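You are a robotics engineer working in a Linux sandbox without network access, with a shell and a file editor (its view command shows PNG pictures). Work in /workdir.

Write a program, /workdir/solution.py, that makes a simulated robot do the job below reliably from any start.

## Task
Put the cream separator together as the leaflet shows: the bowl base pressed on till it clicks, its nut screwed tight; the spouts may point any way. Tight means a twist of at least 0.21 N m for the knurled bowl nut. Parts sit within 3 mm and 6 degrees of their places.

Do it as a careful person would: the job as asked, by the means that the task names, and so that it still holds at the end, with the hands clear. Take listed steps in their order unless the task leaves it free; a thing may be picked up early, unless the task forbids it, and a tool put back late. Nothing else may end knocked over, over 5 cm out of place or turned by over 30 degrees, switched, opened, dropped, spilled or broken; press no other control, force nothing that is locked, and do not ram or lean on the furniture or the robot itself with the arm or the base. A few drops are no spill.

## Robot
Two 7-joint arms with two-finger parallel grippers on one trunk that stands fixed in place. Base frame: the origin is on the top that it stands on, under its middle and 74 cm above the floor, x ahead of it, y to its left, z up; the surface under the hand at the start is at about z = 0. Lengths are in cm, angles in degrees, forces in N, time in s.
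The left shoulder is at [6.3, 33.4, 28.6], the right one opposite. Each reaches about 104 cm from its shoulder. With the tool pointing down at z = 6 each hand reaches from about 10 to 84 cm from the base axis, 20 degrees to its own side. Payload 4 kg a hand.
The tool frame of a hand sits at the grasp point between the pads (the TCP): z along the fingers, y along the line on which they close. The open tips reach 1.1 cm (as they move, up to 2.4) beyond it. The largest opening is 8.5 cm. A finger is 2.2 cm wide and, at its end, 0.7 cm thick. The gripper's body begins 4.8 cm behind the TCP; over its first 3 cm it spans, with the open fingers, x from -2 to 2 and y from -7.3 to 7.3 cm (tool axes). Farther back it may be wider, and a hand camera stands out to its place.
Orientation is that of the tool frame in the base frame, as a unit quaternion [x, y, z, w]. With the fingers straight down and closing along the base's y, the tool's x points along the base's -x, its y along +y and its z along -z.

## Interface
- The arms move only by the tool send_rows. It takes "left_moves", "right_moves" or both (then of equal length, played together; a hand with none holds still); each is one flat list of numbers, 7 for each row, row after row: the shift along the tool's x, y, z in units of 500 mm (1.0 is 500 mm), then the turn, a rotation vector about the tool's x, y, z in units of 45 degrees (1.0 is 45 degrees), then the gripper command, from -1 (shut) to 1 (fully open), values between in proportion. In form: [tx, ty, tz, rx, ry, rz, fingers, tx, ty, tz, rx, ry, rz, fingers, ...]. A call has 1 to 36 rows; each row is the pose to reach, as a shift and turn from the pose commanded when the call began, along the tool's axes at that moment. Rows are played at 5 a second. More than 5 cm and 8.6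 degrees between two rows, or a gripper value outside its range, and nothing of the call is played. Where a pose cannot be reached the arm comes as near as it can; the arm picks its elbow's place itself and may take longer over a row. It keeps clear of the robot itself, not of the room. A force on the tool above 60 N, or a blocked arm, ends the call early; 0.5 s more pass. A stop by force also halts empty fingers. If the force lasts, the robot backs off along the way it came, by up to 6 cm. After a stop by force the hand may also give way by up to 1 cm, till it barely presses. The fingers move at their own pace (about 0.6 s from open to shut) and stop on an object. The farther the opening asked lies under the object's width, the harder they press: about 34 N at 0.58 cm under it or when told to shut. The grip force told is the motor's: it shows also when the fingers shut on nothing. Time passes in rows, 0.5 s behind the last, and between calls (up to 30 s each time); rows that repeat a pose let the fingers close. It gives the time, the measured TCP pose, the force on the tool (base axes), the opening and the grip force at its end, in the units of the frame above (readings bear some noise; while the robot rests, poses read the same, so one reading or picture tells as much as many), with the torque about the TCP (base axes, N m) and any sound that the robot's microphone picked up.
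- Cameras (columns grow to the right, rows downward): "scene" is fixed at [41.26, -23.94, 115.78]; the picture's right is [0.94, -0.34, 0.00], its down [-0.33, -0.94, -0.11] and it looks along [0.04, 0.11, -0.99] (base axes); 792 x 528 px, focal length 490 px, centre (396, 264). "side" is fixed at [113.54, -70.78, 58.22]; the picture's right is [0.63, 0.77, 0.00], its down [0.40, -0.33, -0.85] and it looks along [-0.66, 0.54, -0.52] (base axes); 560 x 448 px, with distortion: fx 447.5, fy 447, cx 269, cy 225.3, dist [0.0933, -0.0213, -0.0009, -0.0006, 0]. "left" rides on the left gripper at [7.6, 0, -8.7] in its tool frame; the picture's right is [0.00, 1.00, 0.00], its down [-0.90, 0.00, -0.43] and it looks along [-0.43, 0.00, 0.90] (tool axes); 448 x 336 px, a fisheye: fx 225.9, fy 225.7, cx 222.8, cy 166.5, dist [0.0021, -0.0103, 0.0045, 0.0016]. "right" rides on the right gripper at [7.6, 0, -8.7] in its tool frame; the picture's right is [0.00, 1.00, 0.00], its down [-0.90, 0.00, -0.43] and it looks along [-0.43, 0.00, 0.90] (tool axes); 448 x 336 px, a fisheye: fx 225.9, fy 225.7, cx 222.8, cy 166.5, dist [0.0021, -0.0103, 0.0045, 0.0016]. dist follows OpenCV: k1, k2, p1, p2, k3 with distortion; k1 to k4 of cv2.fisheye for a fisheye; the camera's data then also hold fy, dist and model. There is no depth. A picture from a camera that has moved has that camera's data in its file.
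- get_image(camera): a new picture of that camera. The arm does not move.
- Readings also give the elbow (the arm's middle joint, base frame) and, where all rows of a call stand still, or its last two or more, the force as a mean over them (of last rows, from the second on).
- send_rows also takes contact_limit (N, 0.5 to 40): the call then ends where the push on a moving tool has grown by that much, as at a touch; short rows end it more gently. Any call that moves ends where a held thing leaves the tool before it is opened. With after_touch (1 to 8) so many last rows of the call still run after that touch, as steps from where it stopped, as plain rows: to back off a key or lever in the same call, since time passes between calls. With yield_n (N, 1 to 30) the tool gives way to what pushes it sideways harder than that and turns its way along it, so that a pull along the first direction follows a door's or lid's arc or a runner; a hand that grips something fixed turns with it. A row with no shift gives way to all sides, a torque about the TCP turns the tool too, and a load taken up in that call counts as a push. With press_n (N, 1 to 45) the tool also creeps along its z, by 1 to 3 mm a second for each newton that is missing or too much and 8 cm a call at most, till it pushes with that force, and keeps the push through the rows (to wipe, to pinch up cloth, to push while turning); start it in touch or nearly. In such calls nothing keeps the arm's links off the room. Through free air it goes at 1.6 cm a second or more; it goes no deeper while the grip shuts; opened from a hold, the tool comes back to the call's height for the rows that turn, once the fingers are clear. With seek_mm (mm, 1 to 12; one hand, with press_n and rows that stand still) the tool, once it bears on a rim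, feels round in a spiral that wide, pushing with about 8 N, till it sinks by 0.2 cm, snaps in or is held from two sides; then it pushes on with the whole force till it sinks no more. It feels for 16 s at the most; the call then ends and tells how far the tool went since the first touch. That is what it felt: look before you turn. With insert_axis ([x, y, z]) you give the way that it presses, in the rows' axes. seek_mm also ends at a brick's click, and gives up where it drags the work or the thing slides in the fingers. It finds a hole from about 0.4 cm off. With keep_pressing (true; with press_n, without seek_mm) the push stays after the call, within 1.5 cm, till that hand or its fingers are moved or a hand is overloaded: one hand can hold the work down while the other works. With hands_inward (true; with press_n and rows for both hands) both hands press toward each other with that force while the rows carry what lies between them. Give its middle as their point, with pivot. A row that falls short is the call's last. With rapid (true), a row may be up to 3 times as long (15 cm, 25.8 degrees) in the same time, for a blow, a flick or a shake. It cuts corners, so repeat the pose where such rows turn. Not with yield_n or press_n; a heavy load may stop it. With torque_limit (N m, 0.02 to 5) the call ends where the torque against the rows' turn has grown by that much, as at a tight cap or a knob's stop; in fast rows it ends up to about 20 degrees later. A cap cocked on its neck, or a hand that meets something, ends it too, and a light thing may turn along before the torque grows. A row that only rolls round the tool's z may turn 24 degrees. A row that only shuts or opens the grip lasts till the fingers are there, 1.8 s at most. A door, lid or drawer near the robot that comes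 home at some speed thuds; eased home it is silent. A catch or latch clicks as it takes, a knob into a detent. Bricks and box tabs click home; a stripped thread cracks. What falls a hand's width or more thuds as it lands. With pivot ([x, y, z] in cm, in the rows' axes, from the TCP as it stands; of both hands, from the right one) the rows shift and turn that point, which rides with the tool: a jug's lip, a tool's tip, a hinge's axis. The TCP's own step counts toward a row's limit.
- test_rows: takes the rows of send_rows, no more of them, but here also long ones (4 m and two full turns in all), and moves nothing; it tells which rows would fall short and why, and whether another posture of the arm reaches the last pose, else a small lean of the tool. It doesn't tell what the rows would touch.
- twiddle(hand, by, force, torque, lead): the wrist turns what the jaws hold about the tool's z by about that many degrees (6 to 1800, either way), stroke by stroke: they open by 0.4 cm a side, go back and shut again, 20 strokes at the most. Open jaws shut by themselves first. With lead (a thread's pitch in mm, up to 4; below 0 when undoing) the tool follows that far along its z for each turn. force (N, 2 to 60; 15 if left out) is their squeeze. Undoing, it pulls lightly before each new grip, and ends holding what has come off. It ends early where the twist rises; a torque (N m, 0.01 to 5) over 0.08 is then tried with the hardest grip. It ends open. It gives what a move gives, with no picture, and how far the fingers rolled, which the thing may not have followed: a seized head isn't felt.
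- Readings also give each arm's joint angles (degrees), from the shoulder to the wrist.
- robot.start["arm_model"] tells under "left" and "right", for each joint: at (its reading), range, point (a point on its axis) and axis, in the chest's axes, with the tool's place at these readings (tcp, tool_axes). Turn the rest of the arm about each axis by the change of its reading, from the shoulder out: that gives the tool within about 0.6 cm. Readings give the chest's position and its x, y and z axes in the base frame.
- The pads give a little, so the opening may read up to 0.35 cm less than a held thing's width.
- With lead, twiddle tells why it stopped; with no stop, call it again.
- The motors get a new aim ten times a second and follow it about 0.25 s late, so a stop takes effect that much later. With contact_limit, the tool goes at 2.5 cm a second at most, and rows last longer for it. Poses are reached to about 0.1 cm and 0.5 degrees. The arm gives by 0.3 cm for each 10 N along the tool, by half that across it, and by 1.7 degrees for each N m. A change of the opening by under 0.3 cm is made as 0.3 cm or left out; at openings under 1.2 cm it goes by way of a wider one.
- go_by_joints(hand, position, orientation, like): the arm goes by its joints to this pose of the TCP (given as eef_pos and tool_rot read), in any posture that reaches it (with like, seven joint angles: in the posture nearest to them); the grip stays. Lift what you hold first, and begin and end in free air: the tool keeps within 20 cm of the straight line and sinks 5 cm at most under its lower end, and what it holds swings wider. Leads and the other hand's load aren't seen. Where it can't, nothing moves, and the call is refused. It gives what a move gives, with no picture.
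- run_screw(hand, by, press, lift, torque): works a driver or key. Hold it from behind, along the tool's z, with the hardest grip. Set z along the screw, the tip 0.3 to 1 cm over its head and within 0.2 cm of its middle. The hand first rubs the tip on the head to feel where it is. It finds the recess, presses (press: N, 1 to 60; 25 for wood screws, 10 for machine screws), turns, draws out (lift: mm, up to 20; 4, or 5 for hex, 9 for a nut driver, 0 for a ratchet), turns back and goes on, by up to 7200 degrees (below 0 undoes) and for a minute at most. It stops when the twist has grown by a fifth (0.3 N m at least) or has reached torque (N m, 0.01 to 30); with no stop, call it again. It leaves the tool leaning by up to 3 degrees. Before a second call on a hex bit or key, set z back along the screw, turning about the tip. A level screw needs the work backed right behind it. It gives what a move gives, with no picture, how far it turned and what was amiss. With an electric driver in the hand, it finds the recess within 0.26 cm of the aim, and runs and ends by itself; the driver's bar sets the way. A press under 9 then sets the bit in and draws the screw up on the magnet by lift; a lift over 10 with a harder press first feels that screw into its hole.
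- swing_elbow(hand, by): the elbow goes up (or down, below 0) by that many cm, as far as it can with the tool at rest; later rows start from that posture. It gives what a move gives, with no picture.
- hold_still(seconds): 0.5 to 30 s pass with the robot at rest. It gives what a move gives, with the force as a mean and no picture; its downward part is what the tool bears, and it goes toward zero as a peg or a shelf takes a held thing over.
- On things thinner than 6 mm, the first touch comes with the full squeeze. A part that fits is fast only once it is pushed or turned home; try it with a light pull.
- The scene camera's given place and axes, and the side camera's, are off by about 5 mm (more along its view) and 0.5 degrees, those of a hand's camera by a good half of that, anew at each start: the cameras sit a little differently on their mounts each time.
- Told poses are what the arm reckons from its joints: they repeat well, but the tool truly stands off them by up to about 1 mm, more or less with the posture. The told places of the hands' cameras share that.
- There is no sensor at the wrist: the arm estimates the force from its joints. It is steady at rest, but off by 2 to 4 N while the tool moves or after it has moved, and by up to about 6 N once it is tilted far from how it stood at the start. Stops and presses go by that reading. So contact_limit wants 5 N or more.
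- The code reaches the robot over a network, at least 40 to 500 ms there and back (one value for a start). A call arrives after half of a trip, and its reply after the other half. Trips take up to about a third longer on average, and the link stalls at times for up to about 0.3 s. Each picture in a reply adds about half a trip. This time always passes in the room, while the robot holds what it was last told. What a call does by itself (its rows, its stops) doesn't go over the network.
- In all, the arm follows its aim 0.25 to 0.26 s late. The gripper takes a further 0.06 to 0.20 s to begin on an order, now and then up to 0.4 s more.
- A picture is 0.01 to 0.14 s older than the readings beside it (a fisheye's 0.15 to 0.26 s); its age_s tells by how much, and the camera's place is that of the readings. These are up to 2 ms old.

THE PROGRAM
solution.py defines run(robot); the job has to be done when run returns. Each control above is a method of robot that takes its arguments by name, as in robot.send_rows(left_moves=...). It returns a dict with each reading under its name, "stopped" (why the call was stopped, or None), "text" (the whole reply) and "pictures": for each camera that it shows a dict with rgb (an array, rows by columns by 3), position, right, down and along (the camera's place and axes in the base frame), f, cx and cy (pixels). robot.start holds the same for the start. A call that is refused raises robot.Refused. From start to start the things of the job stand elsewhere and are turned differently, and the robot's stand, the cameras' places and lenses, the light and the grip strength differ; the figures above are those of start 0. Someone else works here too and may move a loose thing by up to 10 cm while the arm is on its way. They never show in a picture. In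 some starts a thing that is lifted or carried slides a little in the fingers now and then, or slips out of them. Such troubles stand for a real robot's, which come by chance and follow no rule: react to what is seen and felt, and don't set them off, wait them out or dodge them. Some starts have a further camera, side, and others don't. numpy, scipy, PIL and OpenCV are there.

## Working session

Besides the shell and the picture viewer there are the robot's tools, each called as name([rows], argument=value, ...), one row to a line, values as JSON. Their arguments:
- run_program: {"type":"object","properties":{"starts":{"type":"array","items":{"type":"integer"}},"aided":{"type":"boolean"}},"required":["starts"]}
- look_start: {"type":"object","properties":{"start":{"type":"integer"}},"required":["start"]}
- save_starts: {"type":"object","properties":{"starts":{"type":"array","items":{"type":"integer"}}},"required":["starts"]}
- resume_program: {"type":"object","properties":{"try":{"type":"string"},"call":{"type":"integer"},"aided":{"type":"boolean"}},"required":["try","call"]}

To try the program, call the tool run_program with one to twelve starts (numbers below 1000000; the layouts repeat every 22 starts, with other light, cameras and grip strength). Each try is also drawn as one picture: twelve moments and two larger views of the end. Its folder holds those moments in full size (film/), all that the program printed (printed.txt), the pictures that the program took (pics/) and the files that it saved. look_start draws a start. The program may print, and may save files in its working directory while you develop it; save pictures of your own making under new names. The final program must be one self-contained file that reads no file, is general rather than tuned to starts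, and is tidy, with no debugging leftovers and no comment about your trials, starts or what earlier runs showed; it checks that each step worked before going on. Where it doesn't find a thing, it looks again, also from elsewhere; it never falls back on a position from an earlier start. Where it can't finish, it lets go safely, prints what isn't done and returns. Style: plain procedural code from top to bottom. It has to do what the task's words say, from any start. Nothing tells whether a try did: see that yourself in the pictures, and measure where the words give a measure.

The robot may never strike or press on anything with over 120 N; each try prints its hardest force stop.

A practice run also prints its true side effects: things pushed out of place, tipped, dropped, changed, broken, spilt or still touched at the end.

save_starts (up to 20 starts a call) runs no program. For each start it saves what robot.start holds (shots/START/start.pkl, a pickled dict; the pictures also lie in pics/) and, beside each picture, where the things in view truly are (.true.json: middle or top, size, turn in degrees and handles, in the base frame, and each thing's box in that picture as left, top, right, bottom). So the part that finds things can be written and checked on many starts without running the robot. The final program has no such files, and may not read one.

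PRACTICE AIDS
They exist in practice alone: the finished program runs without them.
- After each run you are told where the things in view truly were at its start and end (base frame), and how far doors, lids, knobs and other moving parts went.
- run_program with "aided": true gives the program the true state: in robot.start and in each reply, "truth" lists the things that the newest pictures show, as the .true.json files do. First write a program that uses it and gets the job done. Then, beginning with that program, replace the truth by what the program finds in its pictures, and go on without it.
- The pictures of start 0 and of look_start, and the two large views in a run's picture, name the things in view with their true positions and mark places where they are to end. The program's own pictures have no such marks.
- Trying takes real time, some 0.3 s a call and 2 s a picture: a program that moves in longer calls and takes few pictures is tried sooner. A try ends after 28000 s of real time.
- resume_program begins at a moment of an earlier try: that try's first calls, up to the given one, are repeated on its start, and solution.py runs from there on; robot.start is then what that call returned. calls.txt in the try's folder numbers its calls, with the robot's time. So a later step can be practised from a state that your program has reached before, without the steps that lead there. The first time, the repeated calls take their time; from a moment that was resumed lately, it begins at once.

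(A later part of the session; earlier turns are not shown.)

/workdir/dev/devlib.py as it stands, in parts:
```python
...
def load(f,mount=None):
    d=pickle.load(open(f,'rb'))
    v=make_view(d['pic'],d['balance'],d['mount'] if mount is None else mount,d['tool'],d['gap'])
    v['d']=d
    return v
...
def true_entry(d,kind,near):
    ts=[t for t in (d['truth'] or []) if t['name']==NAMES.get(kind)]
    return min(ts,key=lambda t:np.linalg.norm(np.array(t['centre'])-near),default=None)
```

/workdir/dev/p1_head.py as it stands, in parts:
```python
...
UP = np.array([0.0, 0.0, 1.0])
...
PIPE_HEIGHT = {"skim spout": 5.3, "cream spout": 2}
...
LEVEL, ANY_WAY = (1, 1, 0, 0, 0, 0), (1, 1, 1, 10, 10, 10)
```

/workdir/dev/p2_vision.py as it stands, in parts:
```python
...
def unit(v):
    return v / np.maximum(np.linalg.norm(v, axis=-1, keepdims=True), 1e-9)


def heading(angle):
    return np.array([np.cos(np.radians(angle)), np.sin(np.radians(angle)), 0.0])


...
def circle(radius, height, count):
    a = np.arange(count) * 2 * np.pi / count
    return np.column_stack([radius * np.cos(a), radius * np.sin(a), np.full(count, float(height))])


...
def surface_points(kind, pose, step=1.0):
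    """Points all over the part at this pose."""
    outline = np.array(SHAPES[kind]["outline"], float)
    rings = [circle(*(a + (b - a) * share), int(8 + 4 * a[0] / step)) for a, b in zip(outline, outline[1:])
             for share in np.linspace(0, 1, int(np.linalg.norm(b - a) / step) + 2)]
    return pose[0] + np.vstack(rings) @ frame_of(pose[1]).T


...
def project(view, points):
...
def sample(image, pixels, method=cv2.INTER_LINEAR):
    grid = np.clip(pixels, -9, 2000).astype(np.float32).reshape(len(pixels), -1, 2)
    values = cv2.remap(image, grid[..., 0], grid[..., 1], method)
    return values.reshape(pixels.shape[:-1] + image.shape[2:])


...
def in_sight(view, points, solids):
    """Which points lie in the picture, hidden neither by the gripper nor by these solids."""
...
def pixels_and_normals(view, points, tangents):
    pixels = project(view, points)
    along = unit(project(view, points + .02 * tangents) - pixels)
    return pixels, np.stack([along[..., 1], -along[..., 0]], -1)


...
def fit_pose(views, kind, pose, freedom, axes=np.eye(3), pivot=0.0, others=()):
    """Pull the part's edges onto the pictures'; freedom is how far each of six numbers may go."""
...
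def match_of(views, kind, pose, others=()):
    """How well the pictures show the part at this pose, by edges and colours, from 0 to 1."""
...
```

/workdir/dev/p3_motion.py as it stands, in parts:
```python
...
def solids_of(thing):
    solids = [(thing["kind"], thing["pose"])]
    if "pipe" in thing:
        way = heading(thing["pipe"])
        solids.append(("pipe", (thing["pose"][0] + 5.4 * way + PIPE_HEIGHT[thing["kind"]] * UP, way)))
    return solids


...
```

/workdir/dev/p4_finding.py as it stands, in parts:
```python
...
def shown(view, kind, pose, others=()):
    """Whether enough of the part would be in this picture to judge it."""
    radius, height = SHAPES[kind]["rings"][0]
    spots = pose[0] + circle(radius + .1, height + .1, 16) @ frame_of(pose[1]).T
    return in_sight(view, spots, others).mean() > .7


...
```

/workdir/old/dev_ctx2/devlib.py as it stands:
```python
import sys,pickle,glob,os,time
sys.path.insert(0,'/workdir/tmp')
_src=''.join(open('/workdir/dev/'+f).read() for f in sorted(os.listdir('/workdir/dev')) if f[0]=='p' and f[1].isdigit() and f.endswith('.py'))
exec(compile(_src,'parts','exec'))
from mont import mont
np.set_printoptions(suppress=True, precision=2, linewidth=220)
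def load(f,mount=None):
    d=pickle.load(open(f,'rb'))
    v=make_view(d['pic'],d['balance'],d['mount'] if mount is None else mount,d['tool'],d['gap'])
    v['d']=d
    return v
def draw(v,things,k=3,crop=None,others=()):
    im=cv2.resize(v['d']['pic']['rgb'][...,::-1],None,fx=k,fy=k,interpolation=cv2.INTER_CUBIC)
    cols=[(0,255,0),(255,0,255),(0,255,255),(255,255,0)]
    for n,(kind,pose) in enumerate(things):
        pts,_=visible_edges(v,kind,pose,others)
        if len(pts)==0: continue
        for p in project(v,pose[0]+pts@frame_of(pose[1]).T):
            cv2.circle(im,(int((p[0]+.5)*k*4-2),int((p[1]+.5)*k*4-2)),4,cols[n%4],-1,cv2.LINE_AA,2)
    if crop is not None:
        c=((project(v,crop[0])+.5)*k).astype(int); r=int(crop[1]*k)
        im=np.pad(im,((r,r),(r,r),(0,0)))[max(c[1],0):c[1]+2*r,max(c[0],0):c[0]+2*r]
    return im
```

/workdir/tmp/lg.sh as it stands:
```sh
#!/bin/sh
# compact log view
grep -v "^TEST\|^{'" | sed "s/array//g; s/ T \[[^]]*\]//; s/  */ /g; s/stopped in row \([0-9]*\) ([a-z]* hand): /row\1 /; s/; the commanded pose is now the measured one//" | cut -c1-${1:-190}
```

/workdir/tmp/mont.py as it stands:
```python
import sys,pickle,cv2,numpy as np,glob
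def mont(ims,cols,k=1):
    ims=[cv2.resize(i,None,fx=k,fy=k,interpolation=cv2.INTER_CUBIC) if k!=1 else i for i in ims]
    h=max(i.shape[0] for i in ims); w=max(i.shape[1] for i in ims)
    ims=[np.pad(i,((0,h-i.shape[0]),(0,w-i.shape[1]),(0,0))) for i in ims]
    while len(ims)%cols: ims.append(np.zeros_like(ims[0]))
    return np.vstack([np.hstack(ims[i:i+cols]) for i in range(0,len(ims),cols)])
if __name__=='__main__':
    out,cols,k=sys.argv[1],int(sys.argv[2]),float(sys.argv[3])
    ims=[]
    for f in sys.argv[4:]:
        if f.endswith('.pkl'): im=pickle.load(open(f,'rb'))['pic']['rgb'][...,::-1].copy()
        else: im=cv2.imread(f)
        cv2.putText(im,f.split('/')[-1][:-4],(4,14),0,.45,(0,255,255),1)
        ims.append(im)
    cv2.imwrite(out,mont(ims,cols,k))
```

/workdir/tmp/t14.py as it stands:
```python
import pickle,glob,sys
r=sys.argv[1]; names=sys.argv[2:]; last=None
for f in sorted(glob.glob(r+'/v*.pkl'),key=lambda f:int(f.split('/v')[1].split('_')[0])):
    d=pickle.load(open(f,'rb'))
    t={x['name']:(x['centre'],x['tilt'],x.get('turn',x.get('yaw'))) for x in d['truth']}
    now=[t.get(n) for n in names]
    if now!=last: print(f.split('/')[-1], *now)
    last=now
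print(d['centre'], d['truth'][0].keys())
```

```bash
cd /workdir; cat > tmp/t15.py <<'E'
exec(open('/workdir/dev/devlib.py').read())
log=print
for f in sys.argv[1:]:
    d=pickle.load(open(f,'rb'))
    print(f,[(t['kind'],t['pose'][0].round(1),t.get('pipe')) for t in d['stack']+d['loose'] if 'spout' in t['kind']],[(t['name'],t['centre'],t['yaw'],t['size']) for t in d['truth'] if 'spout' in t['name']])
E
python3 tmp/t15.py runs/019_start5/v0{50,53,62,64,66,71,74,83,86,88}*.pkl
cat > tmp/t16.py <<'E'
exec(open('/workdir/dev/devlib.py').read())
log=print
ims=[]
for f in sys.argv[1:]:
    v=load(f); d=v['d']
    im=cv2.resize(d['pic']['rgb'][...,::-1],None,fx=2,fy=2,interpolation=cv2.INTER_CUBIC)
    for t in d['stack']+d['loose']:
        for kind,pose in solids_of(t)[1:]:
            for p in project(v,surface_points(kind,pose,1.2)):
                cv2.circle(im,(int(p[0]*2+1),int(p[1]*2+1)),1,(255,0,255),-1)
    ims.append(im)
h=max(i.shape[0] for i in ims); w=max(i.shape[1] for i in ims)
ims=[np.pad(i,((0,h-i.shape[0]),(0,w-i.shape[1]),(0,0))) for i in ims]
ims+= [0*ims[0]]*(len(ims)%2)
cv2.imwrite('/workdir/tmp/m.png',np.vstack([np.hstack(ims[i:i+2]) for i in range(0,len(ims),2)]))
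E
python3 tmp/t16.py runs/019_start5/v0{64,74,83,86}*.pkl
```

```text
runs/019_start5/v050_right_skimspout.pkl [('skim spout', array([ 53.9, -14.3,   0. ]), -100.0), ('cream spout', array([55.2,  7. ,  0. ]), 92.0)] [('skim milk spout', [53.3, -17.4, 3.7], -98.0, [17.5, 11.0, 7.4]), ('cream spout', [55.3, 3.8, 2.4], -84.0, [17.5, 11.0, 4.8])]
runs/019_start5/v053_right_skimspout.pkl [('skim spout', array([ 41.2, -30.1,  10.2]), np.float64(-166.17582987890876)), ('cream spout', array([55.2,  7. ,  0. ]), 92.0)] [('skim milk spout', [38.2, -30.8, 13.9], -164.0, [17.5, 11.0, 7.4]), ('cream spout', [55.3, 3.8, 2.4], -84.0, [17.5, 11.0, 4.8])]
runs/019_start5/v062_right_skimspout.pkl [('skim spout', array([ 41.2, -30. ,   5.6]), np.float64(-166.17582987890876)), ('cream spout', array([55.2,  7. ,  0. ]), 92.0)] [('skim milk spout', [38.1, -30.8, 9.3], -164.0, [17.5, 11.0, 7.4]), ('cream spout', [55.3, 3.8, 2.4], -84.0, [17.5, 11.0, 4.8])]
runs/019_start5/v064_right_creamspout.pkl [('skim spout', array([ 41.2, -30. ,   5.6]), np.float64(-166.17582987890876)), ('cream spout', array([55.2,  7. ,  0. ]), 92.0)] [('skim milk spout', [38.1, -30.8, 9.3], -164.0, [17.5, 11.0, 7.4]), ('cream spout', [55.3, 3.8, 2.4], -84.0, [17.5, 11.0, 4.8])]
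runs/019_start5/v066_right_creamspout.pkl [('skim spout', array([ 41.2, -30. ,   5.6]), np.float64(-166.17582987890876)), ('cream spout', array([55.1,  6.9,  0. ]), -76.0)] [('skim milk spout', [38.1, -30.8, 9.3], -164.0, [17.5, 11.0, 7.4]), ('cream spout', [55.3, 3.8, 2.4], -84.0, [17.5, 11.0, 4.8])]
runs/019_start5/v071_right_creamspout.pkl [('skim spout', array([ 41.2, -30. ,   5.6]), np.float64(-166.17582987890876)), ('cream spout', array([55.1,  6.9,  0. ]), -108.0)] [('skim milk spout', [38.1, -30.8, 9.3], -164.0, [17.5, 11.0, 7.4]), ('cream spout', [55.3, 3.8, 2.4], -84.0, [17.5, 11.0, 4.8])]
runs/019_start5/v074_right_creamspout.pkl [('skim spout', array([ 41.2, -30. ,   5.6]), np.float64(-166.17582987890876)), ('cream spout', array([ 41.1, -30.1,  16.5]), np.float64(-251.7967957554974))] [('skim milk spout', [38.1, -30.8, 9.3], -164.0, [17.5, 11.0, 7.4]), ('cream spout', [39.1, -27.8, 18.9], 132.0, [17.5, 11.0, 4.8])]
runs/019_start5/v083_right_creamspout.pkl [('skim spout', array([ 41.2, -30. ,   5.6]), np.float64(-166.17582987890876)), ('cream spout', array([ 41.2, -30. ,  12.4]), np.float64(-251.7967957554974))] [('skim milk spout', [38.1, -30.9, 9.3], -164.0, [17.5, 11.0, 7.4]), ('cream spout', [39.1, -27.7, 14.8], 132.0, [17.5, 11.0, 4.8])]
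runs/019_start5/v086_right_floatchamber.pkl [('skim spout', array([ 41.2, -30. ,   5.6]), np.float64(-166.17582987890876)), ('cream spout', array([ 41.2, -30. ,  12.4]), np.float64(-251.7967957554974))] [('skim milk spout', [38.0, -30.9, 9.3], -165.0, [17.5, 11.0, 7.4]), ('cream spout', [39.1, -27.6, 14.9], 128.0, [17.5, 11.0, 4.8])]
runs/019_start5/v088_right_floatchamber.pkl [('skim spout', array([ 41.2, -30. ,   5.6]), np.float64(-166.17582987890876)), ('cream spout', array([ 41.2, -30. ,  12.4]), np.float64(-251.7967957554974))] [('skim milk spout', [38.0, -30.9, 9.3], -165.0, [17.5, 11.0, 7.4]), ('cream spout', [39.6, -27.8, 14.7], 113.0, [17.5, 11.0, 4.8])]
```

View /workdir/tmp/m.png

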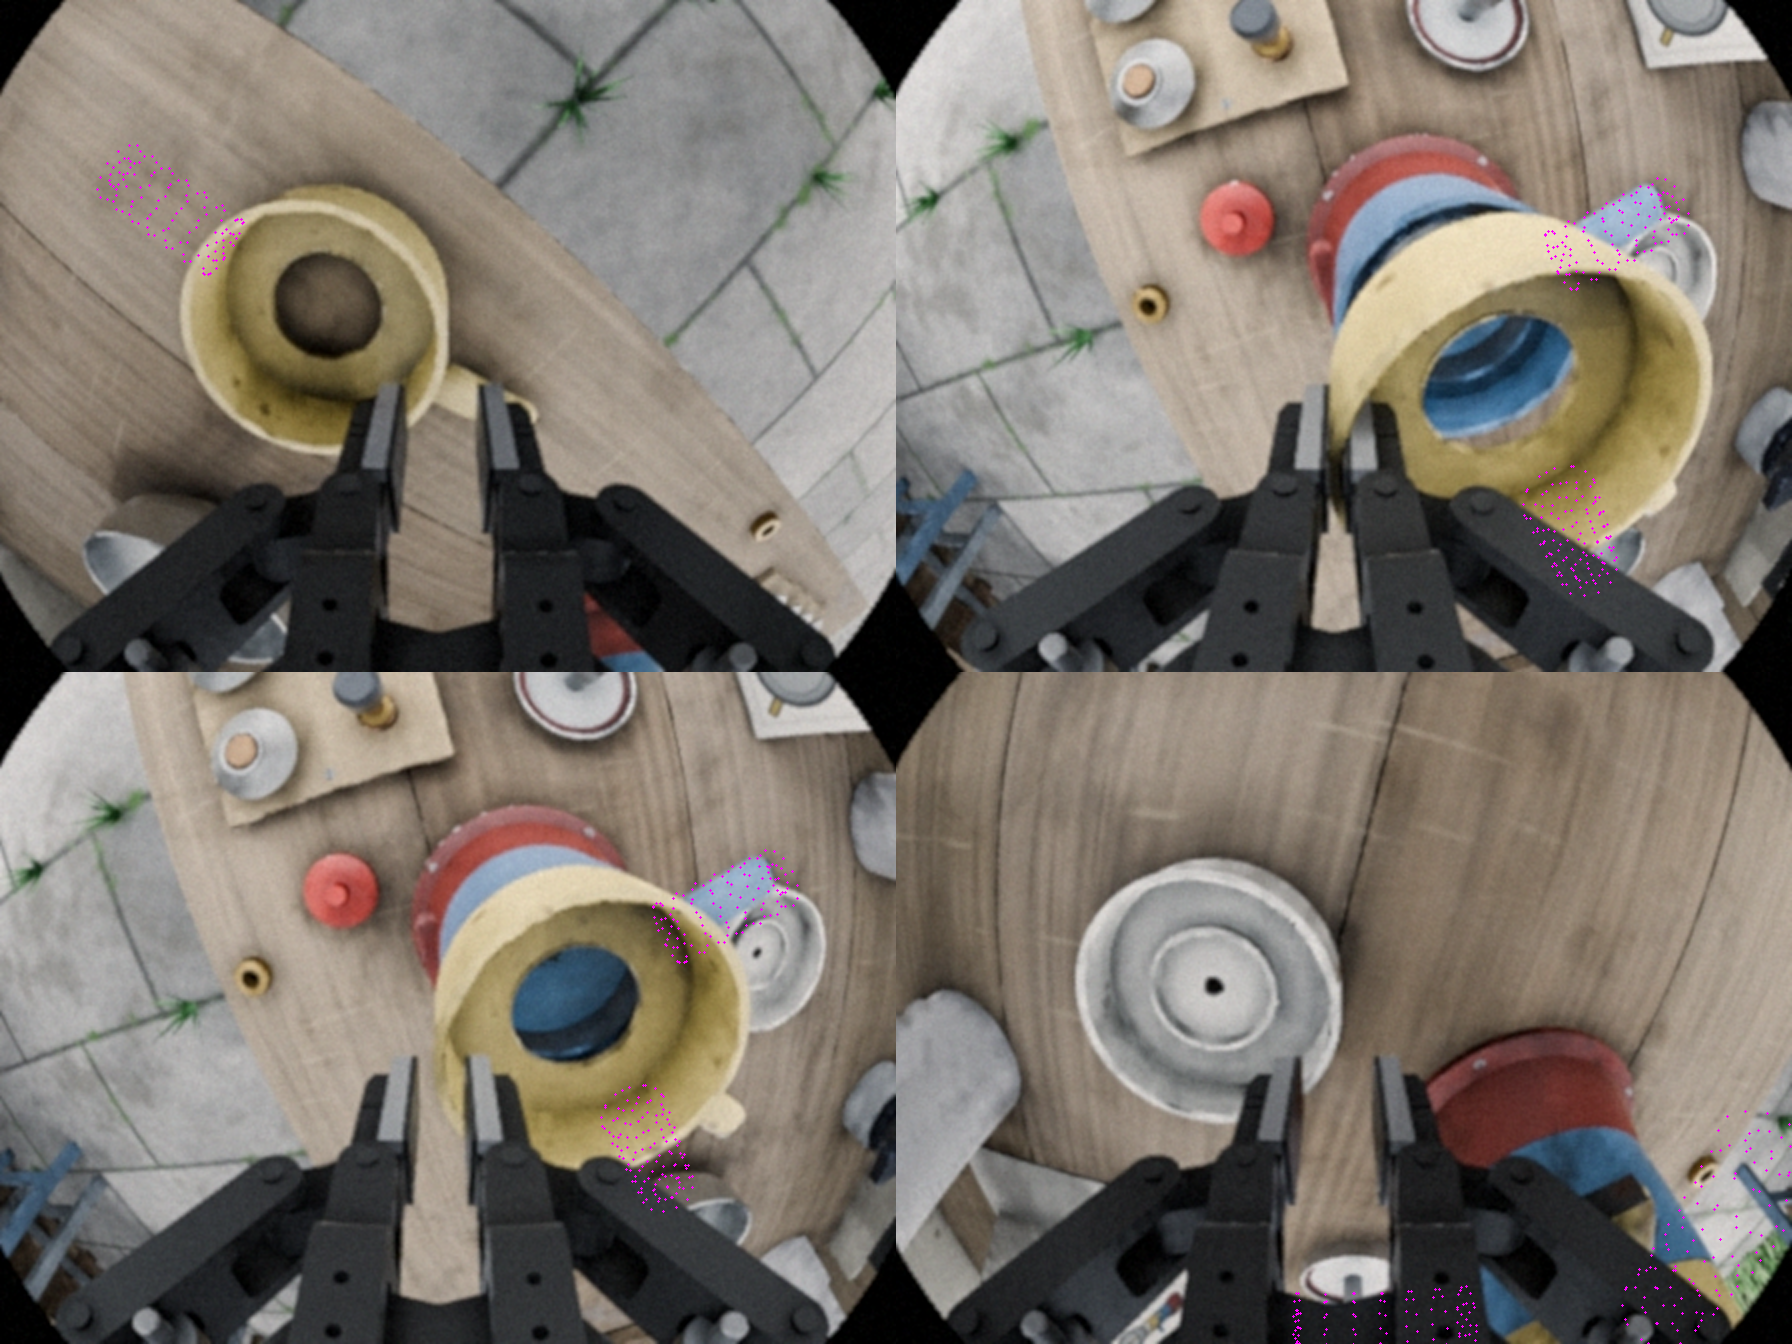

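```bash
cd /workdir; ls runs | tr '\n' ' ' | fold -w 200; echo; ls shots | tr '\n' ' '; echo; python3 tmp/t14.py runs/019_start7 "skim milk spout" "cream spout" | cut -c1-200 | head -20; awk '/== fit cream spout 0/,/== fit cream spout 1/' runs/019_start7/log.txt | tmp/lg.sh 200 | head -50
```

```text
003_start3 004_start3 005_start3 006_start1 006_start3 007_start3 008_start3 009_start3 010_start3 011_start3 012_start0 012_start2 012_start4 013_start1 013_start11 013_start12 013_start15 013_start2
 013_start5 014_start10 014_start13 014_start21 014_start25 014_start4 014_start6 014_start7 014_start9 015_start6 015_start7 016_start0 017_start0 017_start1 017_start10 017_start11 017_start2 017_st
art3 017_start4 017_start5 017_start8 017_start9 018_start12 018_start13 018_start14 018_start15 018_start16 018_start17 018_start18 018_start19 018_start20 018_start21 019_start0 019_start1 019_start
11 019_start2 019_start4 019_start5 019_start6 019_start7 019_start8 019_start9 
0 1 10 11 12 13 14 15 16 17 18 19 2 20 21 22 23 24 25 26 27 28 29 3 30 31 32 33 34 35 36 37 38 39 4 5 6 7 8 9 
v004_scene_cal.pkl ([54.5, -18.1, 3.7], 0, -94.0) ([53.4, 7.5, 2.4], 0, -89.0)
v050_right_skimspout.pkl ([54.6, -18.1, 3.7], 0, -93.0) ([53.4, 7.5, 2.4], 0, -89.0)
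v053_right_skimspout.pkl ([39.5, -32.8, 13.8], 0, -118.0) ([53.4, 7.5, 2.4], 0, -89.0)
v062_right_skimspout.pkl ([39.6, -32.7, 9.3], 0, -118.0) ([53.4, 7.5, 2.4], 0, -89.0)
v074_right_creamspout.pkl ([36.9, -37.3, 5.3], 41, -126.0) ([39.2, -32.6, 19.1], 0, -126.0)
v079_right_creamspout.pkl ([36.9, -37.3, 5.3], 41, -126.0) ([39.2, -32.6, 16.0], 0, -126.0)
v087_right_creamspout.pkl ([37.9, -37.6, 5.3], 41, -124.0) ([39.4, -33.0, 15.8], 1, -122.0)
v103_left_creamspout.pkl ([38.3, -38.1, 5.2], 41, -120.0) ([53.3, 7.7, 2.4], 0, -89.0)
v109_left_creamspout.pkl ([38.3, -38.1, 5.2], 41, -120.0) ([58.6, 8.9, 2.4], 0, -87.0)
v118_left_creamspout.pkl ([38.3, -38.1, 5.2], 41, -120.0) ([58.4, 9.0, 2.4], 0, -88.0)
v121_left_creamspout.pkl ([38.3, -38.1, 5.2], 41, -120.0) ([42.2, -32.9, 19.1], 0, -67.0)
v131_left_creamspout.pkl ([37.4, -41.9, 4.6], 37, -130.0) ([50.4, -30.0, 4.4], 47, -60.0)
v189_right_creamspout.pkl ([37.4, -41.9, 4.6], 37, -130.0) ([50.6, -29.9, 4.6], 47, -58.0)
v192_right_creamspout.pkl ([37.4, -41.9, 4.6], 37, -130.0) ([43.0, -27.8, 18.9], 1, 48.0)
v200_right_creamspout.pkl ([37.1, -42.3, 4.5], 36, -128.0) ([45.5, -20.9, 4.3], 43, 7.0)
v241_right_creamspout.pkl ([37.1, -42.3, 4.5], 36, -128.0) ([45.2, -21.0, 4.6], 42, 6.0)
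v244_right_creamspout.pkl ([37.1, -42.3, 4.5], 36, -128.0) ([42.7, -27.3, 17.7], 20, 41.0)
{'left': array([ 40.82719788, -30.05857443,   0.        ]), 'right': array([ 41.03076703, -30.09230657,   0.        ])} dict_keys(['name', 'centre', 'size', 'yaw', 'tilt', 'foot_top_z'])
== fit cream spout 0
plan cream spout right [42.8 0. 1. ] 5.9
 #63 t=154.7 r [49.78 14.63 11.72 42.82 -0.08 -0.21] F [0.2, -0.5, -1.4] gap 2.0 0.1 J [ 32 63 -47 51 42 80 -24] 
spot cream spout [53.47 10.64 0. ] [(([53.33, 10.55, 0. ]), 0.9)]
plan cream spout right [42.83 0. -1. ] 5.9
 #65 t=156.6 r [57.05 6.55 7.97 42.71 0.04 0.11] F [-1.1, -0.6, 0.0] gap 2.0 0.1 J [ 21 66 -47 54 44 75 -16] 
spot cream spout [53.33 10.55 0. ] [(([53.31, 10.64, 0. ]), 0.82)]
 #67 t=157.9 r [57. 6.69 7.98 42.82 0.04 0.11] F [-0.2, 0.1, -0.8] gap 2.0 0.1 J [ 21 66 -47 54 44 75 -16] 
 #68 t=159.7 r [56.93 6.64 5.83 42.82 -0. 0. ] F [0.6, -0.2, 1.2] gap 2.0 0.0 J [ 21 67 -47 55 44 73 -17] 
 #69 t=161.8 r [57. 6.7 4.58 42.71 0.04 0.11] F [1.0, -0.5, -0.2] gap 2.0 0.1 J [ 21 68 -46 55 44 72 -17] 
 #70 t=163.2 r [57. 6.7 4.58 42.82 -0. 0. ] F [1.2, -0.9, -0.3] gap 0.52 42.9 J [ 21 68 -46 55 44 72 -17] 
 true in tool cream spout [-2.1 -3.03 2.18] tilt 0 [53.4, 7.5, 2.4]
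gripped cream spout [53.31 10.64 0. ] [53.39 10.62 0. ] [0. 0. 1.] 0.82 gap 0.52
 #72 t=164.8 r [57.01 6.7 7.15 42.71 0.11 -0.04] F [0.8, 0.0, -2.1] gap 0.52 42.9 J [ 22 66 -46 54 43 74 -16] 
 #73 t=168.7 r [ 41.53 -35.41 21.23 5.39 -0.34 0.02] F [-0.1, 0.8, -3.6] gap 0.52 43.0 J [-48 23 -59 109 23 61 -15] 
 true in tool cream spout [-2.04 -3.02 2.14] tilt 0 [39.2, -32.6, 19.1]
steady cream spout [ 0.02 0.02 -0.04] match 0.75
hold cream spout (([ 0.01, -5.33, 4.58]), ([ 0., 0., -1.])) shift [ 0.02 0. -0.04] turn 0.2 match 0.75
 #75 t=171.1 r [ 41.59 -35.39 18.34 5.5 -0.34 0.02] F [0.9, -0.9, -1.1] gap 0.52 42.8 J [-45 26 -56 112 26 56 -18] 
 #76 t=171.9 r [ 41.59 -35.38 18.36 5.39 -0.34 0.02] F [0.9, -0.9, -1.0] gap 0.52 43.3 J [-45 26 -56 112 26 56 -18] 
 #77 t=173.6 r [ 41.63 -35.41 18.13 5.62 -0.34 0.02] F [-0.8, 0.3, 1.7] gap 0.52 42.9 J [-45 26 -56 112 26 56 -18] ['row6 touch']
 #78 t=175.1 r [ 41.64 -35.42 18.13 5.62 -0.34 0.13] F [-0.9, 0.7, 0.5] gap 0.52 42.7 J [-45 26 -56 112 26 56 -18] ['row4 touch']
down cream spout 0 False (([ 41.1 , -30.11, 13.56]), ([ 0.01, -0. , 1. ])) rest 12.42
 true in tool cream spout [-2.14 -3.04 2.15] tilt 0 [39.2, -32.6, 16.0]
steady cream spout [-0.03 0.05 -0.04] match 0.77
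hold cream spout (([ 0.01, -5.33, 4.58]), ([ 0., 0., -1.])) shift [-0.02 0.04 -0.04] turn 0.2 match 0.77
 #80 t=176.3 r [ 41.59 -35.44 18.59 5.5 -0.34 0.02] F [-0.9, 0.4, -3.6] gap 0.52 42.7 J [-46 25 -56 112 25 56 -17] 
 #81 t=177.1 r [ 41.6 -35.44 18.58 5.5 -0.34 0.02] F [-1.0, 0.5, -3.7] gap 0.52 42.9 J [-46 25 -56 112 25 56 -17] 
 #82 t=177.8 r [ 41.57 -35.43 18.34 5.62 -0.34 0.02] F [-1.6, -2.4, -3.4] gap 0.52 42.4 J [-45 26 -56 112 26 56 -17] 
 #83 t=179.4 r [ 41.62 -35.43 18.13 5.62 -0.34 0.02] F [0.4, -1.8, 0.8] gap 0.52 42.2 J [-45 26 -56 112 26 56 -18] ['row5 touch']
 #84 t=180.9 r [ 41.63 -35.44 18.12 5.62 -0.46 0.02] F [0.7, -2.1, -0.2] gap 0.52 42.1 J [-45 26 -56 112 26 56 -18] ['row4 touch']
down cream spout 1 False (([ 41.09, -30.14, 13.54]), ([0.01, 0. , 1. ])) rest 12.42
 #85 t=197.9 r [ 41.96 -35.61 17.97 9.52 -0.33 0.14] F [-3.3, -0.7, 5.3] gap 0.52 42.5 J [-44 26 -55 112 26 56 -13] ['the right tool went since the first touch: [0.35, -0.13, -0.12]']
 #86 t=199.4 r [ 42.04 -35.65 17.94 9.52 -0.47 -0.08] F [-2.4, -1.3, 2.3] gap 0.52 41.9 J [-44 26 -54 111 26 56 -13] ['row4 touch']
down cream spout 1 True (([ 41.14, -30.4 , 13.35]), ([0.01, 0. , 1. ])) rest 12.42
 true in tool cream spout [-2.15 -3.05 2.15] tilt 1 [39.4, -33.0, 15.8]
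steady cream spout [-0.02 0.03 -0.08] match 0.77
hold cream spout (([ 0.01, -5.33, 4.58]), ([ 0., 0., -1.])) shift [ 0.03 0.03 -0.08] turn 0.9 match 0.77
 #88 t=200.6 r [ 42.06 -35.51 18.4 9.52 -0.01 -0.11] F [0.9, -1.9, -4.2] gap 0.52 42.1 J [-44 26 -55 112 25 56 -13] 
 #89 t=201.3 r [ 41.6 -35.32 18.39 5.73 0.45 -0.25] F [-0.9, 0.1, -2.1] gap 0.52 42.3 J [-44 24 -54 113 24 54 -16] 
 #90 t=202.1 r [ 41.63 -35.31 18.37 5.73 0.45 -0.14] F [-0.7, 0.0, -2.2] gap 0.52 42.8 J [-44 24 -54 113 24 54 -16] 
 #91 t=203.9 r [ 41.64 -35.35 18.1 5.73 0.34 -0.13] F [1.3, 0.2, -1.3] gap 0.52 42.5 J [-44 24 -54 113 24 54 -16] ['row6 touch']
 #92 t=205.4 r [ 41.65 -35.37 18.09 5.73 0.34 -0.13] F [2.2, 0.5, -0.4] gap 0.52 42.6 J [-44 24 -54 113 24 54 -16] ['row4 touch']
down cream spout 2 False (([ 41.16, -30.07, 13.5 ]), ([-0.01, 0. , 1. ])) rest 12.42
 #93 t=222.6 r [ 41.91 -35.23 18.07 8.26 0.2 -0.36] F [-1.2, -1.9, 7.7] gap 0.52 42.7 J [-42 24 -52 112 24 54 -14] ['the right tool went since the first touch: [0.26, 0.13, -0.01]']
 #94 t=224.1 r [ 41.86 -35.27 18.09 8.15 0.08 -0.47] F [-1.2, -2.3, 0.6] gap 0.52 42.7 J [-42 24 -52 112 24 54 -13] ['row5 touch']
down cream spout 2 True (([ 41.13, -30.03, 13.47]), ([-0. , 0.01, 1. ])) rest 12.42
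 #95 t=225.5 r [ 41.89 -35.08 20.54 8.26 0.09 -0.35] F [0.2, 0.6, -2.8] gap 0.52 42.5 J [-44 22 -54 110 21 58 -11] 
 #96 t=230.1 r [56.9 6.88 8.73 42.96 0.55 0.15] F [0.5, 0.2, -1.8] gap 0.52 42.7 J [ 22 64 -45 54 41 74 -15] 
 #97 t=234.3 r [56.92 6.95 4.57 43.07 0.85 0.28] F [0.5, -1.2, -0.2] gap 0.52 42.9 J [ 22 67 -44 56 43 70 -17] ['row18 touch']
```

```bash
cd /workdir; cat > tmp/t17.py <<'E'
import pickle,glob,sys,numpy as np
# model vs true pipe bearing at the pick-up and on the stack
for r in sorted(glob.glob('runs/01[789]_*')):
    out=[]
    for kind,name,tag in (('skim spout','skim milk spout','skimspout'),('cream spout','cream spout','creamspout')):
        fs=sorted(glob.glob(r+'/v*_%s.pkl'%tag))[:4]
        e=[]
        for f in fs:
            d=pickle.load(open(f,'rb'))
            t=[t for t in d['loose'] if t['kind']==kind]; tr=[t for t in d['truth'] or [] if t['name']==name]
            if t and tr and 'pipe' in t[0]: e.append(int((t[0]['pipe']-tr[0]['yaw']+180)%360-180))
        out.append(e)
    print(r,out)
E
python3 tmp/t17.py
```

```text
runs/017_start0 [[], []]
runs/017_start1 [[], []]
runs/017_start10 [[], []]
runs/017_start11 [[], []]
runs/017_start2 [[], []]
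runs/017_start3 [[], []]
runs/017_start4 [[], []]
runs/017_start5 [[-2, -2, -67, -67], [-180, 8, -24, -23]]
runs/017_start8 [[], []]
runs/017_start9 [[], []]
runs/018_start12 [[-3, 12, 4, 0], [-12, -136, -135, -135]]
runs/018_start13 [[-1, -1, -1, -1], [-13, 7, -16, -15]]
runs/018_start14 [[1, 1, 1, 0], [-174, 6, -5, -5]]
runs/018_start15 [[-3, 1, 1, 1], [-6, 10, -26, -25]]
runs/018_start16 [[-2, -2, -2, -1], [-9, 7, -84, -83]]
runs/018_start17 [[], []]
runs/018_start18 [[], []]
runs/018_start19 [[], []]
runs/018_start20 [[-3, 1, 1, 6], []]
runs/018_start21 [[], []]
runs/019_start0 [[-1, -1, -3, -4], []]
runs/019_start1 [[-1, -1, 1, 111], []]
runs/019_start11 [[-2, -2, -2, -11], [-11, -107, -94, -102]]
runs/019_start2 [[3, -1, -1, 0], [178, -86, 4, -55]]
runs/019_start4 [[-3, 1, 1, 0], [-179, -119, -116, 127]]
runs/019_start5 [[-2, -2, -2, -2], [176, 8, -24, -23]]
runs/019_start6 [[0, 0, 0, 0], [2, -130, -127, -126]]
runs/019_start7 [[-2, 2, 1, 0], [-7, -99, -87, -87]]
runs/019_start8 [[-1, -1, -2, -2], [13, 9, -11, -10]]
runs/019_start9 [[-1, -1, -1, 0], [177, -83, 9, 8]]
```

```bash
cd /workdir; cat > tmp/t18.py <<'E'
exec(open('/workdir/dev/devlib.py').read())
log=print
ims=[]
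for f in sys.argv[1:]:
    v=load(f); d=v['d']
    for name in ('cream spout',):
        t=[t for t in d['truth'] if t['name']==name]
        if not t: continue
        t=t[0]; c=np.array(t['centre']); way=heading(t['yaw'])
        p=project(v,c+4*way)
        if not(30<p[0]<v['free'].shape[1]-30 and 30<p[1]<v['free'].shape[0]-30): continue
        r=int(v['fx']*11/np.linalg.norm(v['eye']-c-4*way)); 
        im=np.pad(d['pic']['rgb'][...,::-1],((r,r),(r,r),(0,0)))[int(p[1]):int(p[1])+2*r,int(p[0]):int(p[0])+2*r]
        ims.append(cv2.resize(im,(320,320),interpolation=cv2.INTER_CUBIC))
ims=ims[:24]; ims+=[0*ims[0]]*(-len(ims)%6)
cv2.imwrite('/workdir/tmp/m.png',np.vstack([np.hstack(ims[i:i+6]) for i in range(0,len(ims),6)]))
E
python3 tmp/t18.py runs/019_start7/v0[0-6]*.pkl runs/019_start9/v0[0-6]*.pkl runs/018_start12/v0[3-4]*.pkl
```

```text
(no output)
```

View /workdir/tmp/m.png

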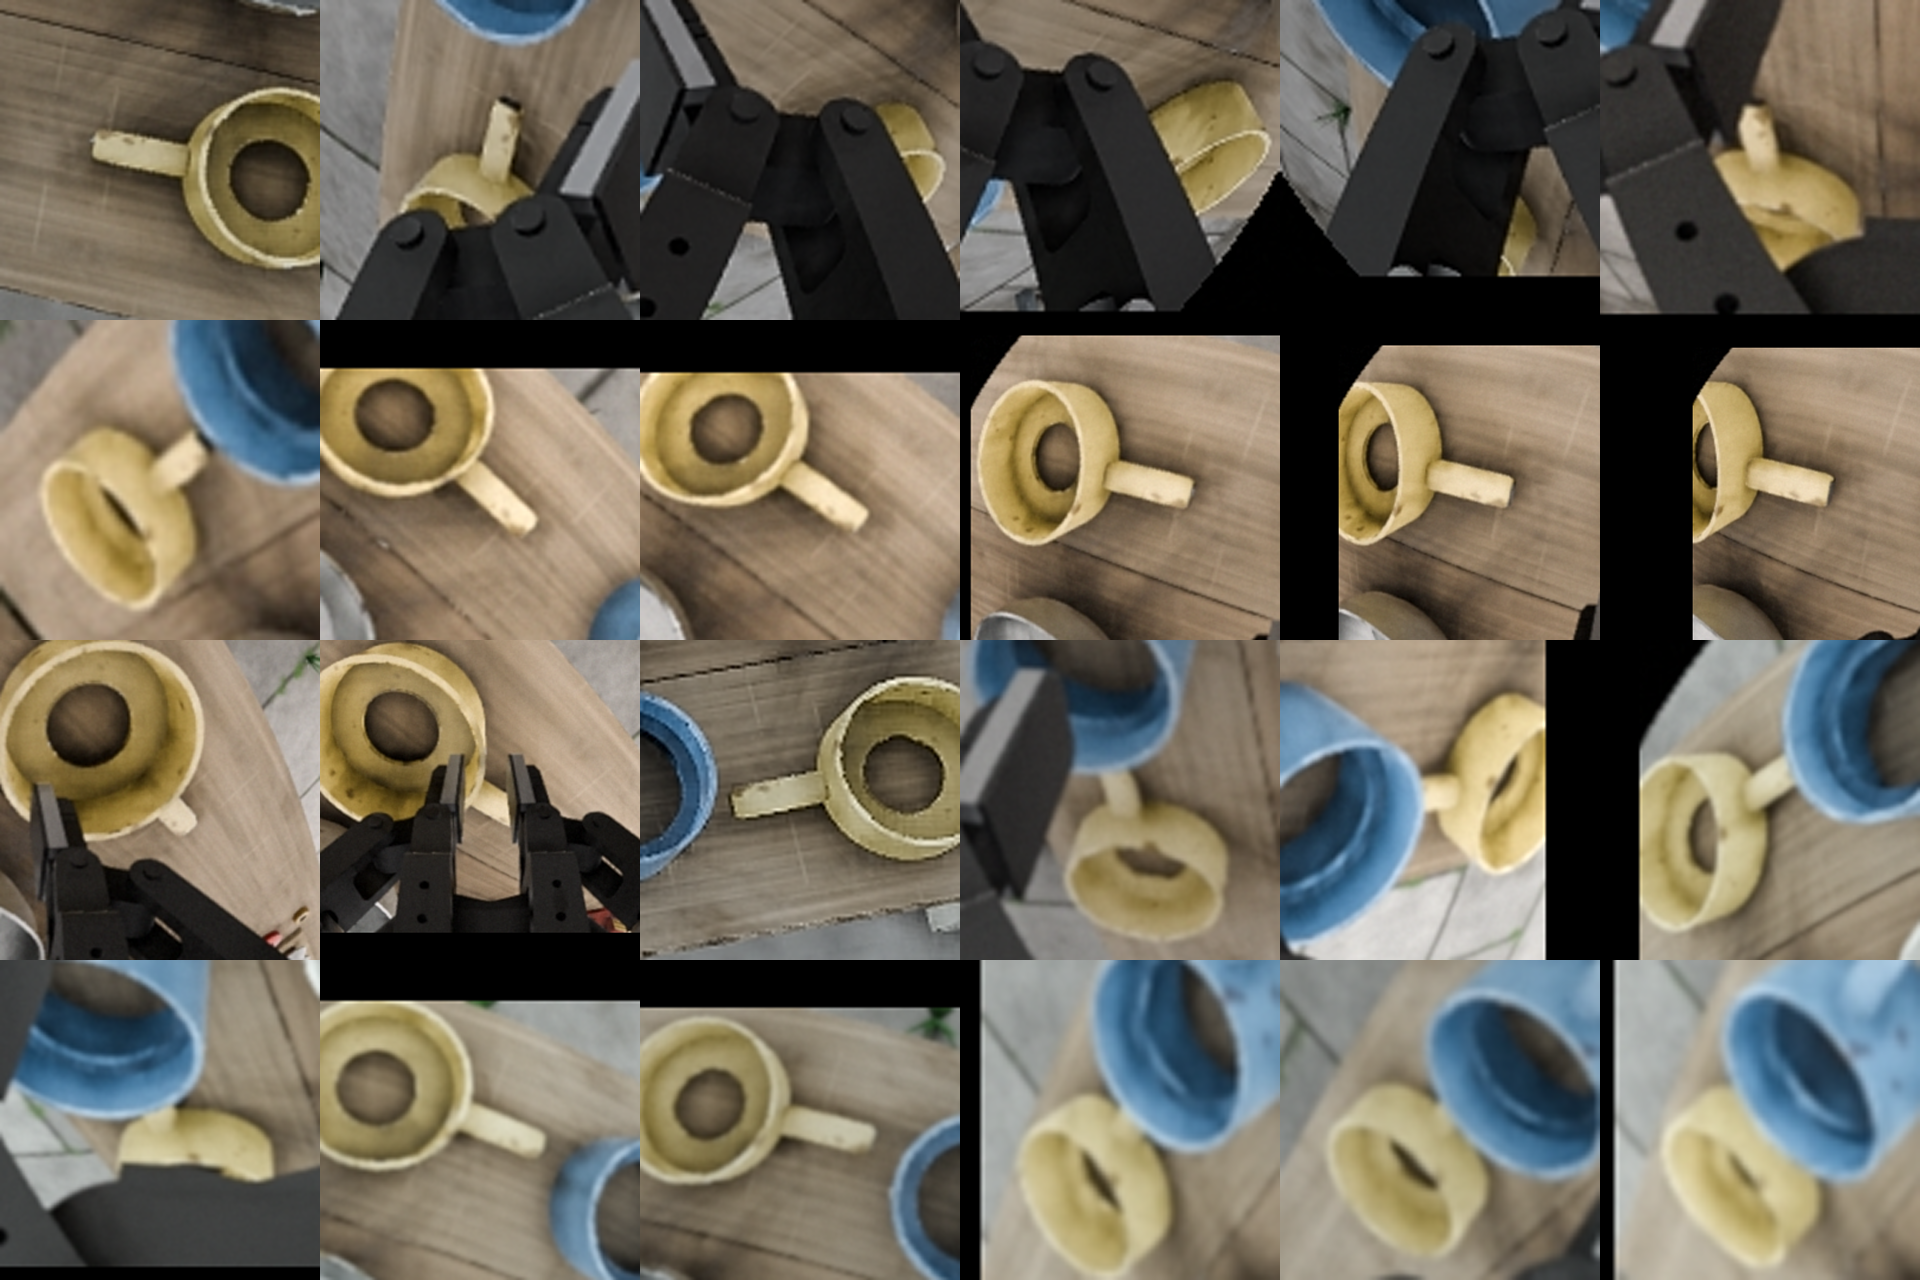

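```bash
cd /workdir; cat > tmp/t19.py <<'E'
exec(open('/workdir/dev/devlib.py').read())
log=print
import random
random.seed(1)
fs=[f for r in glob.glob('runs/01[89]_*')+glob.glob('runs/014_*') for f in sorted(glob.glob(r+'/v*.pkl')) if '_cal' in f or 'spout' in f]
random.shuffle(fs)
rows={'skim spout':[], 'cream spout':[]}
geo={k:0 for k in rows}
zs=np.arange(.8,7,.3); slopes=np.arange(-.3,.11,.05); rads=np.arange(.7,1.5,.1)
for f in fs[:260]:
    v=load(f); d=v['d']
    if not d['truth']: continue
    for kind in rows:
        t=true_entry(d,kind,np.zeros(3))
        if not t or t['tilt']>1: continue
        way=heading(t['yaw']); foot=np.array(t['centre'])-3.22*way-t['size'][2]/2*UP
        if foot[2]>.3 or np.linalg.norm(v['eye']-foot)>55 and 'scene' not in f: continue
        pose=fit_pose([v],kind,(foot*(1,1,0),UP),LEVEL); foot=pose[0]
        s=np.arange(7,11.6,.5)
        P=foot+s[:,None]*way+PIPE_HEIGHT[kind]*UP
        if not in_sight(v,P,[(kind,pose)]).all() or match_of([v],kind,pose)<.6: continue
        n=unit(np.cross(way,v['eye']-P))
        def F(Q): 
            px=project(v,Q); return np.c_[sample(v['chroma'],px),sample(v['light'].astype(np.float32),px)]
        rows[kind].append(np.r_[F(P).mean(0),((F(P+2*n)+F(P-2*n))/2).mean(0)])
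        Z,S,R=np.meshgrid(zs,slopes,rads,indexing='ij')
        C=foot+s[:,None]*way+(Z[...,None]+S[...,None]*(s-9))[...,None]*UP
        sc=0
        for sg in (1,-1):
            Q=(C+sg*R[...,None,None]*n).reshape(-1,len(s),3)
            px,no=pixels_and_normals(v,Q,way)
            gx,gy=sample(v['gx'],px),sample(v['gy'],px)
            sc=sc+np.linalg.norm(gx*no[...,:1]+gy*no[...,1:],axis=-1).mean(1).reshape(Z.shape)
        geo[kind]=geo[kind]+sc/sc.max()
for k in rows:
    a=np.array(rows[k]); print(k,len(a)); print(np.percentile(a,[5,25,50,75,95],axis=0)); print('diff',np.percentile(a[:,:3]-a[:,3:],[5,25,50,75,95],axis=0))
    i=np.unravel_index(np.argmax(geo[k]),geo[k].shape); print('z at 9',zs[i[0]],'slope',slopes[i[1]],'r',rads[i[2]],geo[k].max()/len(a))
E
python3 tmp/t19.py
```

```text
skim spout 56
[[-0.19 -0.16  0.14 -0.1  -0.04 -0.16]
 [-0.18 -0.15  0.21  0.04  0.07 -0.08]
 [-0.14 -0.13  0.26  0.07  0.09 -0.01]
 [-0.12 -0.11  0.31  0.09  0.11  0.1 ]
 [-0.09 -0.09  0.37  0.12  0.14  0.19]]
diff [[-0.3  -0.29  0.13]
 [-0.24 -0.25  0.17]
 [-0.2  -0.21  0.27]
 [-0.16 -0.17  0.33]
 [-0.06 -0.09  0.4 ]]
z at 9 5.300000000000001 slope -0.10000000000000003 r 0.9999999999999999 0.8593705870601397
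cream spout 76
[[ 0.01  0.07  0.23  0.1   0.13 -0.62]
 [ 0.05  0.12  0.32  0.13  0.17 -0.44]
 [ 0.05  0.14  0.37  0.14  0.19 -0.33]
 [ 0.06  0.17  0.42  0.15  0.22 -0.25]
 [ 0.07  0.19  0.51  0.16  0.24 -0.08]]
diff [[-0.12 -0.11  0.46]
 [-0.09 -0.08  0.59]
 [-0.08 -0.05  0.72]
 [-0.07 -0.02  0.84]
 [-0.05  0.03  0.98]]
z at 9 1.4000000000000001 slope -0.10000000000000003 r 0.9999999999999999 0.8721239155114145
```

```bash
cd /workdir; cat > tmp/t20.py <<'E'
exec(open('/workdir/dev/devlib.py').read())
log=print
PIPE_HEIGHT['cream spout']=1.4
def pipe_votes(view, kind, pose, others=()):
    ways = circle(1, 0, 120)[:, None]
    spine = pose[0] + np.arange(7, 11.6, .75)[:, None] * ways + PIPE_HEIGHT[kind] * UP
    across = 1.6 * unit(np.cross(ways, view["eye"] - spine))
    pale = (view["light"] - view["chroma"].sum(-1)).astype(np.float32)
    middle, left, right = (sample(pale, project(view, spine + side * across)) for side in (0, -1, 1))
    seen = in_sight(view, spine.reshape(-1, 3), [(kind, pose), *others]).reshape(middle.shape)
    return (np.clip(middle - np.maximum(left, right), -.3, .3) * seen).mean(1)/.3
def best(votes):
    s=ndimage.gaussian_filter1d(votes,1,mode='wrap'); return 3*np.argmax(s),s.max()
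res={}
for r in sorted(glob.glob('runs/01[89]_*')+glob.glob('runs/014_*')+glob.glob('runs/013_*')):
    tot={}
    for f in sorted(glob.glob(r+'/v*.pkl')):
        if not('_cal' in f or 'spout' in f): continue
        v=load(f); d=v['d']
        if not d['truth']: continue
        for kind in PIPE_HEIGHT:
            t=true_entry(d,kind,np.zeros(3))
            if not t or t['tilt']>1: continue
            if '_cal' not in f and kind.replace(' ','') not in f: continue
            way=heading(t['yaw']); foot=np.array(t['centre'])-3.22*way-t['size'][2]/2*UP
            pose=(foot,UP)
            if not shown(v,kind,pose) and '_cal' in f: continue
            a,c=best(pipe_votes(v,kind,pose))
            e=int((a-t['yaw']+180)%360-180)
            res.setdefault((kind,'cal' if '_cal' in f else 'table' if foot[2]<.3 else 'up'),[]).append((e,c,f))
for k,l in res.items():
    a=np.array([x[:2] for x in l]); print(k,len(a))
    for lo,hi in ((-1,.1),(.1,.2),(.2,.3),(.3,.4),(.4,.5),(.5,.6),(.6,2)):
        m=(a[:,1]>=lo)&(a[:,1]<hi)
        if m.any(): print('  ',lo,hi,m.sum(),'bad',(abs(a[m,0])>10).sum(),'p90',np.percentile(abs(a[m,0]),90))
    print([x for x in l if abs(x[0])>10 and x[1]>.35])
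E
time python3 tmp/t20.py
```

```text
('skim spout', 'cal') 163
   0.1 0.2 2 bad 0 p90 1.0
   0.2 0.3 3 bad 0 p90 1.0
   0.3 0.4 10 bad 5 p90 165.5
   0.4 0.5 23 bad 4 p90 152.6
   0.5 0.6 16 bad 2 p90 83.5
   0.6 2 109 bad 1 p90 4.0
[(169, np.float32(0.44682616), 'runs/014_start9/v023_right_cal.pkl'), (-160, np.float32(0.39378494), 'runs/018_start12/v035_right_cal.pkl'), (-163, np.float32(0.43419915), 'runs/018_start17/v035_right_cal.pkl'), (-161, np.float32(0.55494976), 'runs/018_start19/v031_right_cal.pkl'), (-164, np.float32(0.37329057), 'runs/018_start19/v035_right_cal.pkl'), (-165, np.float32(0.35439345), 'runs/019_start0/v035_right_cal.pkl'), (-147, np.float32(0.4504979), 'runs/019_start11/v043_right_cal.pkl'), (-174, np.float32(0.595411), 'runs/019_start4/v019_right_cal.pkl'), (-13, np.float32(0.63521856), 'runs/019_start6/v004_scene_cal.pkl'), (-154, np.float32(0.48448798), 'runs/019_start6/v031_right_cal.pkl'), (-170, np.float32(0.3968165), 'runs/019_start7/v035_right_cal.pkl')]
('cream spout', 'cal') 76
   -1 0.1 5 bad 5 p90 171.0
   0.1 0.2 1 bad 1 p90 139.0
   0.2 0.3 1 bad 1 p90 21.0
   0.3 0.4 2 bad 1 p90 10.2
   0.4 0.5 3 bad 0 p90 9.0
   0.5 0.6 8 bad 0 p90 6.3
   0.6 2 56 bad 0 p90 4.0
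[]
('skim spout', 'table') 122
   -1 0.1 13 bad 12 p90 126.4
   0.1 0.2 4 bad 2 p90 122.80000000000003
   0.2 0.3 2 bad 0 p90 0.0
   0.3 0.4 7 bad 1 p90 10.000000000000007
   0.4 0.5 13 bad 0 p90 2.0
   0.5 0.6 24 bad 0 p90 2.0
   0.6 2 59 bad 0 p90 2.0
[]
('skim spout', 'up') 44
   -1 0.1 1 bad 1 p90 152.0
   0.1 0.2 6 bad 1 p90 28.0
   0.2 0.3 12 bad 7 p90 146.0
   0.3 0.4 6 bad 2 p90 112.5
   0.4 0.5 3 bad 0 p90 2.0
   0.5 0.6 6 bad 0 p90 2.5
   0.6 2 10 bad 0 p90 2.0
[(95, np.float32(0.35541296), 'runs/019_start5/v053_right_skimspout.pkl'), (-130, np.float32(0.3532417), 'runs/019_start6/v062_right_skimspout.pkl')]
('cream spout', 'table') 131
   -1 0.1 45 bad 39 p90 141.4
   0.1 0.2 10 bad 3 p90 138.39999999999998
   0.2 0.3 12 bad 0 p90 3.9000000000000004
   0.3 0.4 13 bad 0 p90 3.8000000000000007
   0.4 0.5 8 bad 1 p90 5.699999999999998
   0.5 0.6 6 bad 0 p90 3.5
   0.6 2 37 bad 0 p90 2.3999999999999986
[(-12, np.float32(0.48575646), 'runs/019_start7/v109_left_creamspout.pkl')]
('cream spout', 'up') 42
   -1 0.1 11 bad 9 p90 154.0
   0.1 0.2 12 bad 12 p90 126.0
   0.2 0.3 7 bad 5 p90 120.2
   0.3 0.4 5 bad 3 p90 102.0
   0.4 0.5 2 bad 2 p90 63.9
   0.5 0.6 1 bad 0 p90 0.0
   0.6 2 4 bad 3 p90 63.0
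[(63, np.float32(0.61126554), 'runs/013_start15/v126_left_creamspout.pkl'), (63, np.float32(0.70211583), 'runs/013_start15/v129_left_creamspout.pkl'), (69, np.float32(0.441028), 'runs/019_start6/v074_right_creamspout.pkl'), (57, np.float32(0.71074116), 'runs/019_start6/v083_right_creamspout.pkl'), (18, np.float32(0.49410045), 'runs/019_start9/v083_right_creamspout.pkl')]
real	0m27.859s
user	0m26.428s
sys	0m1.025s
```

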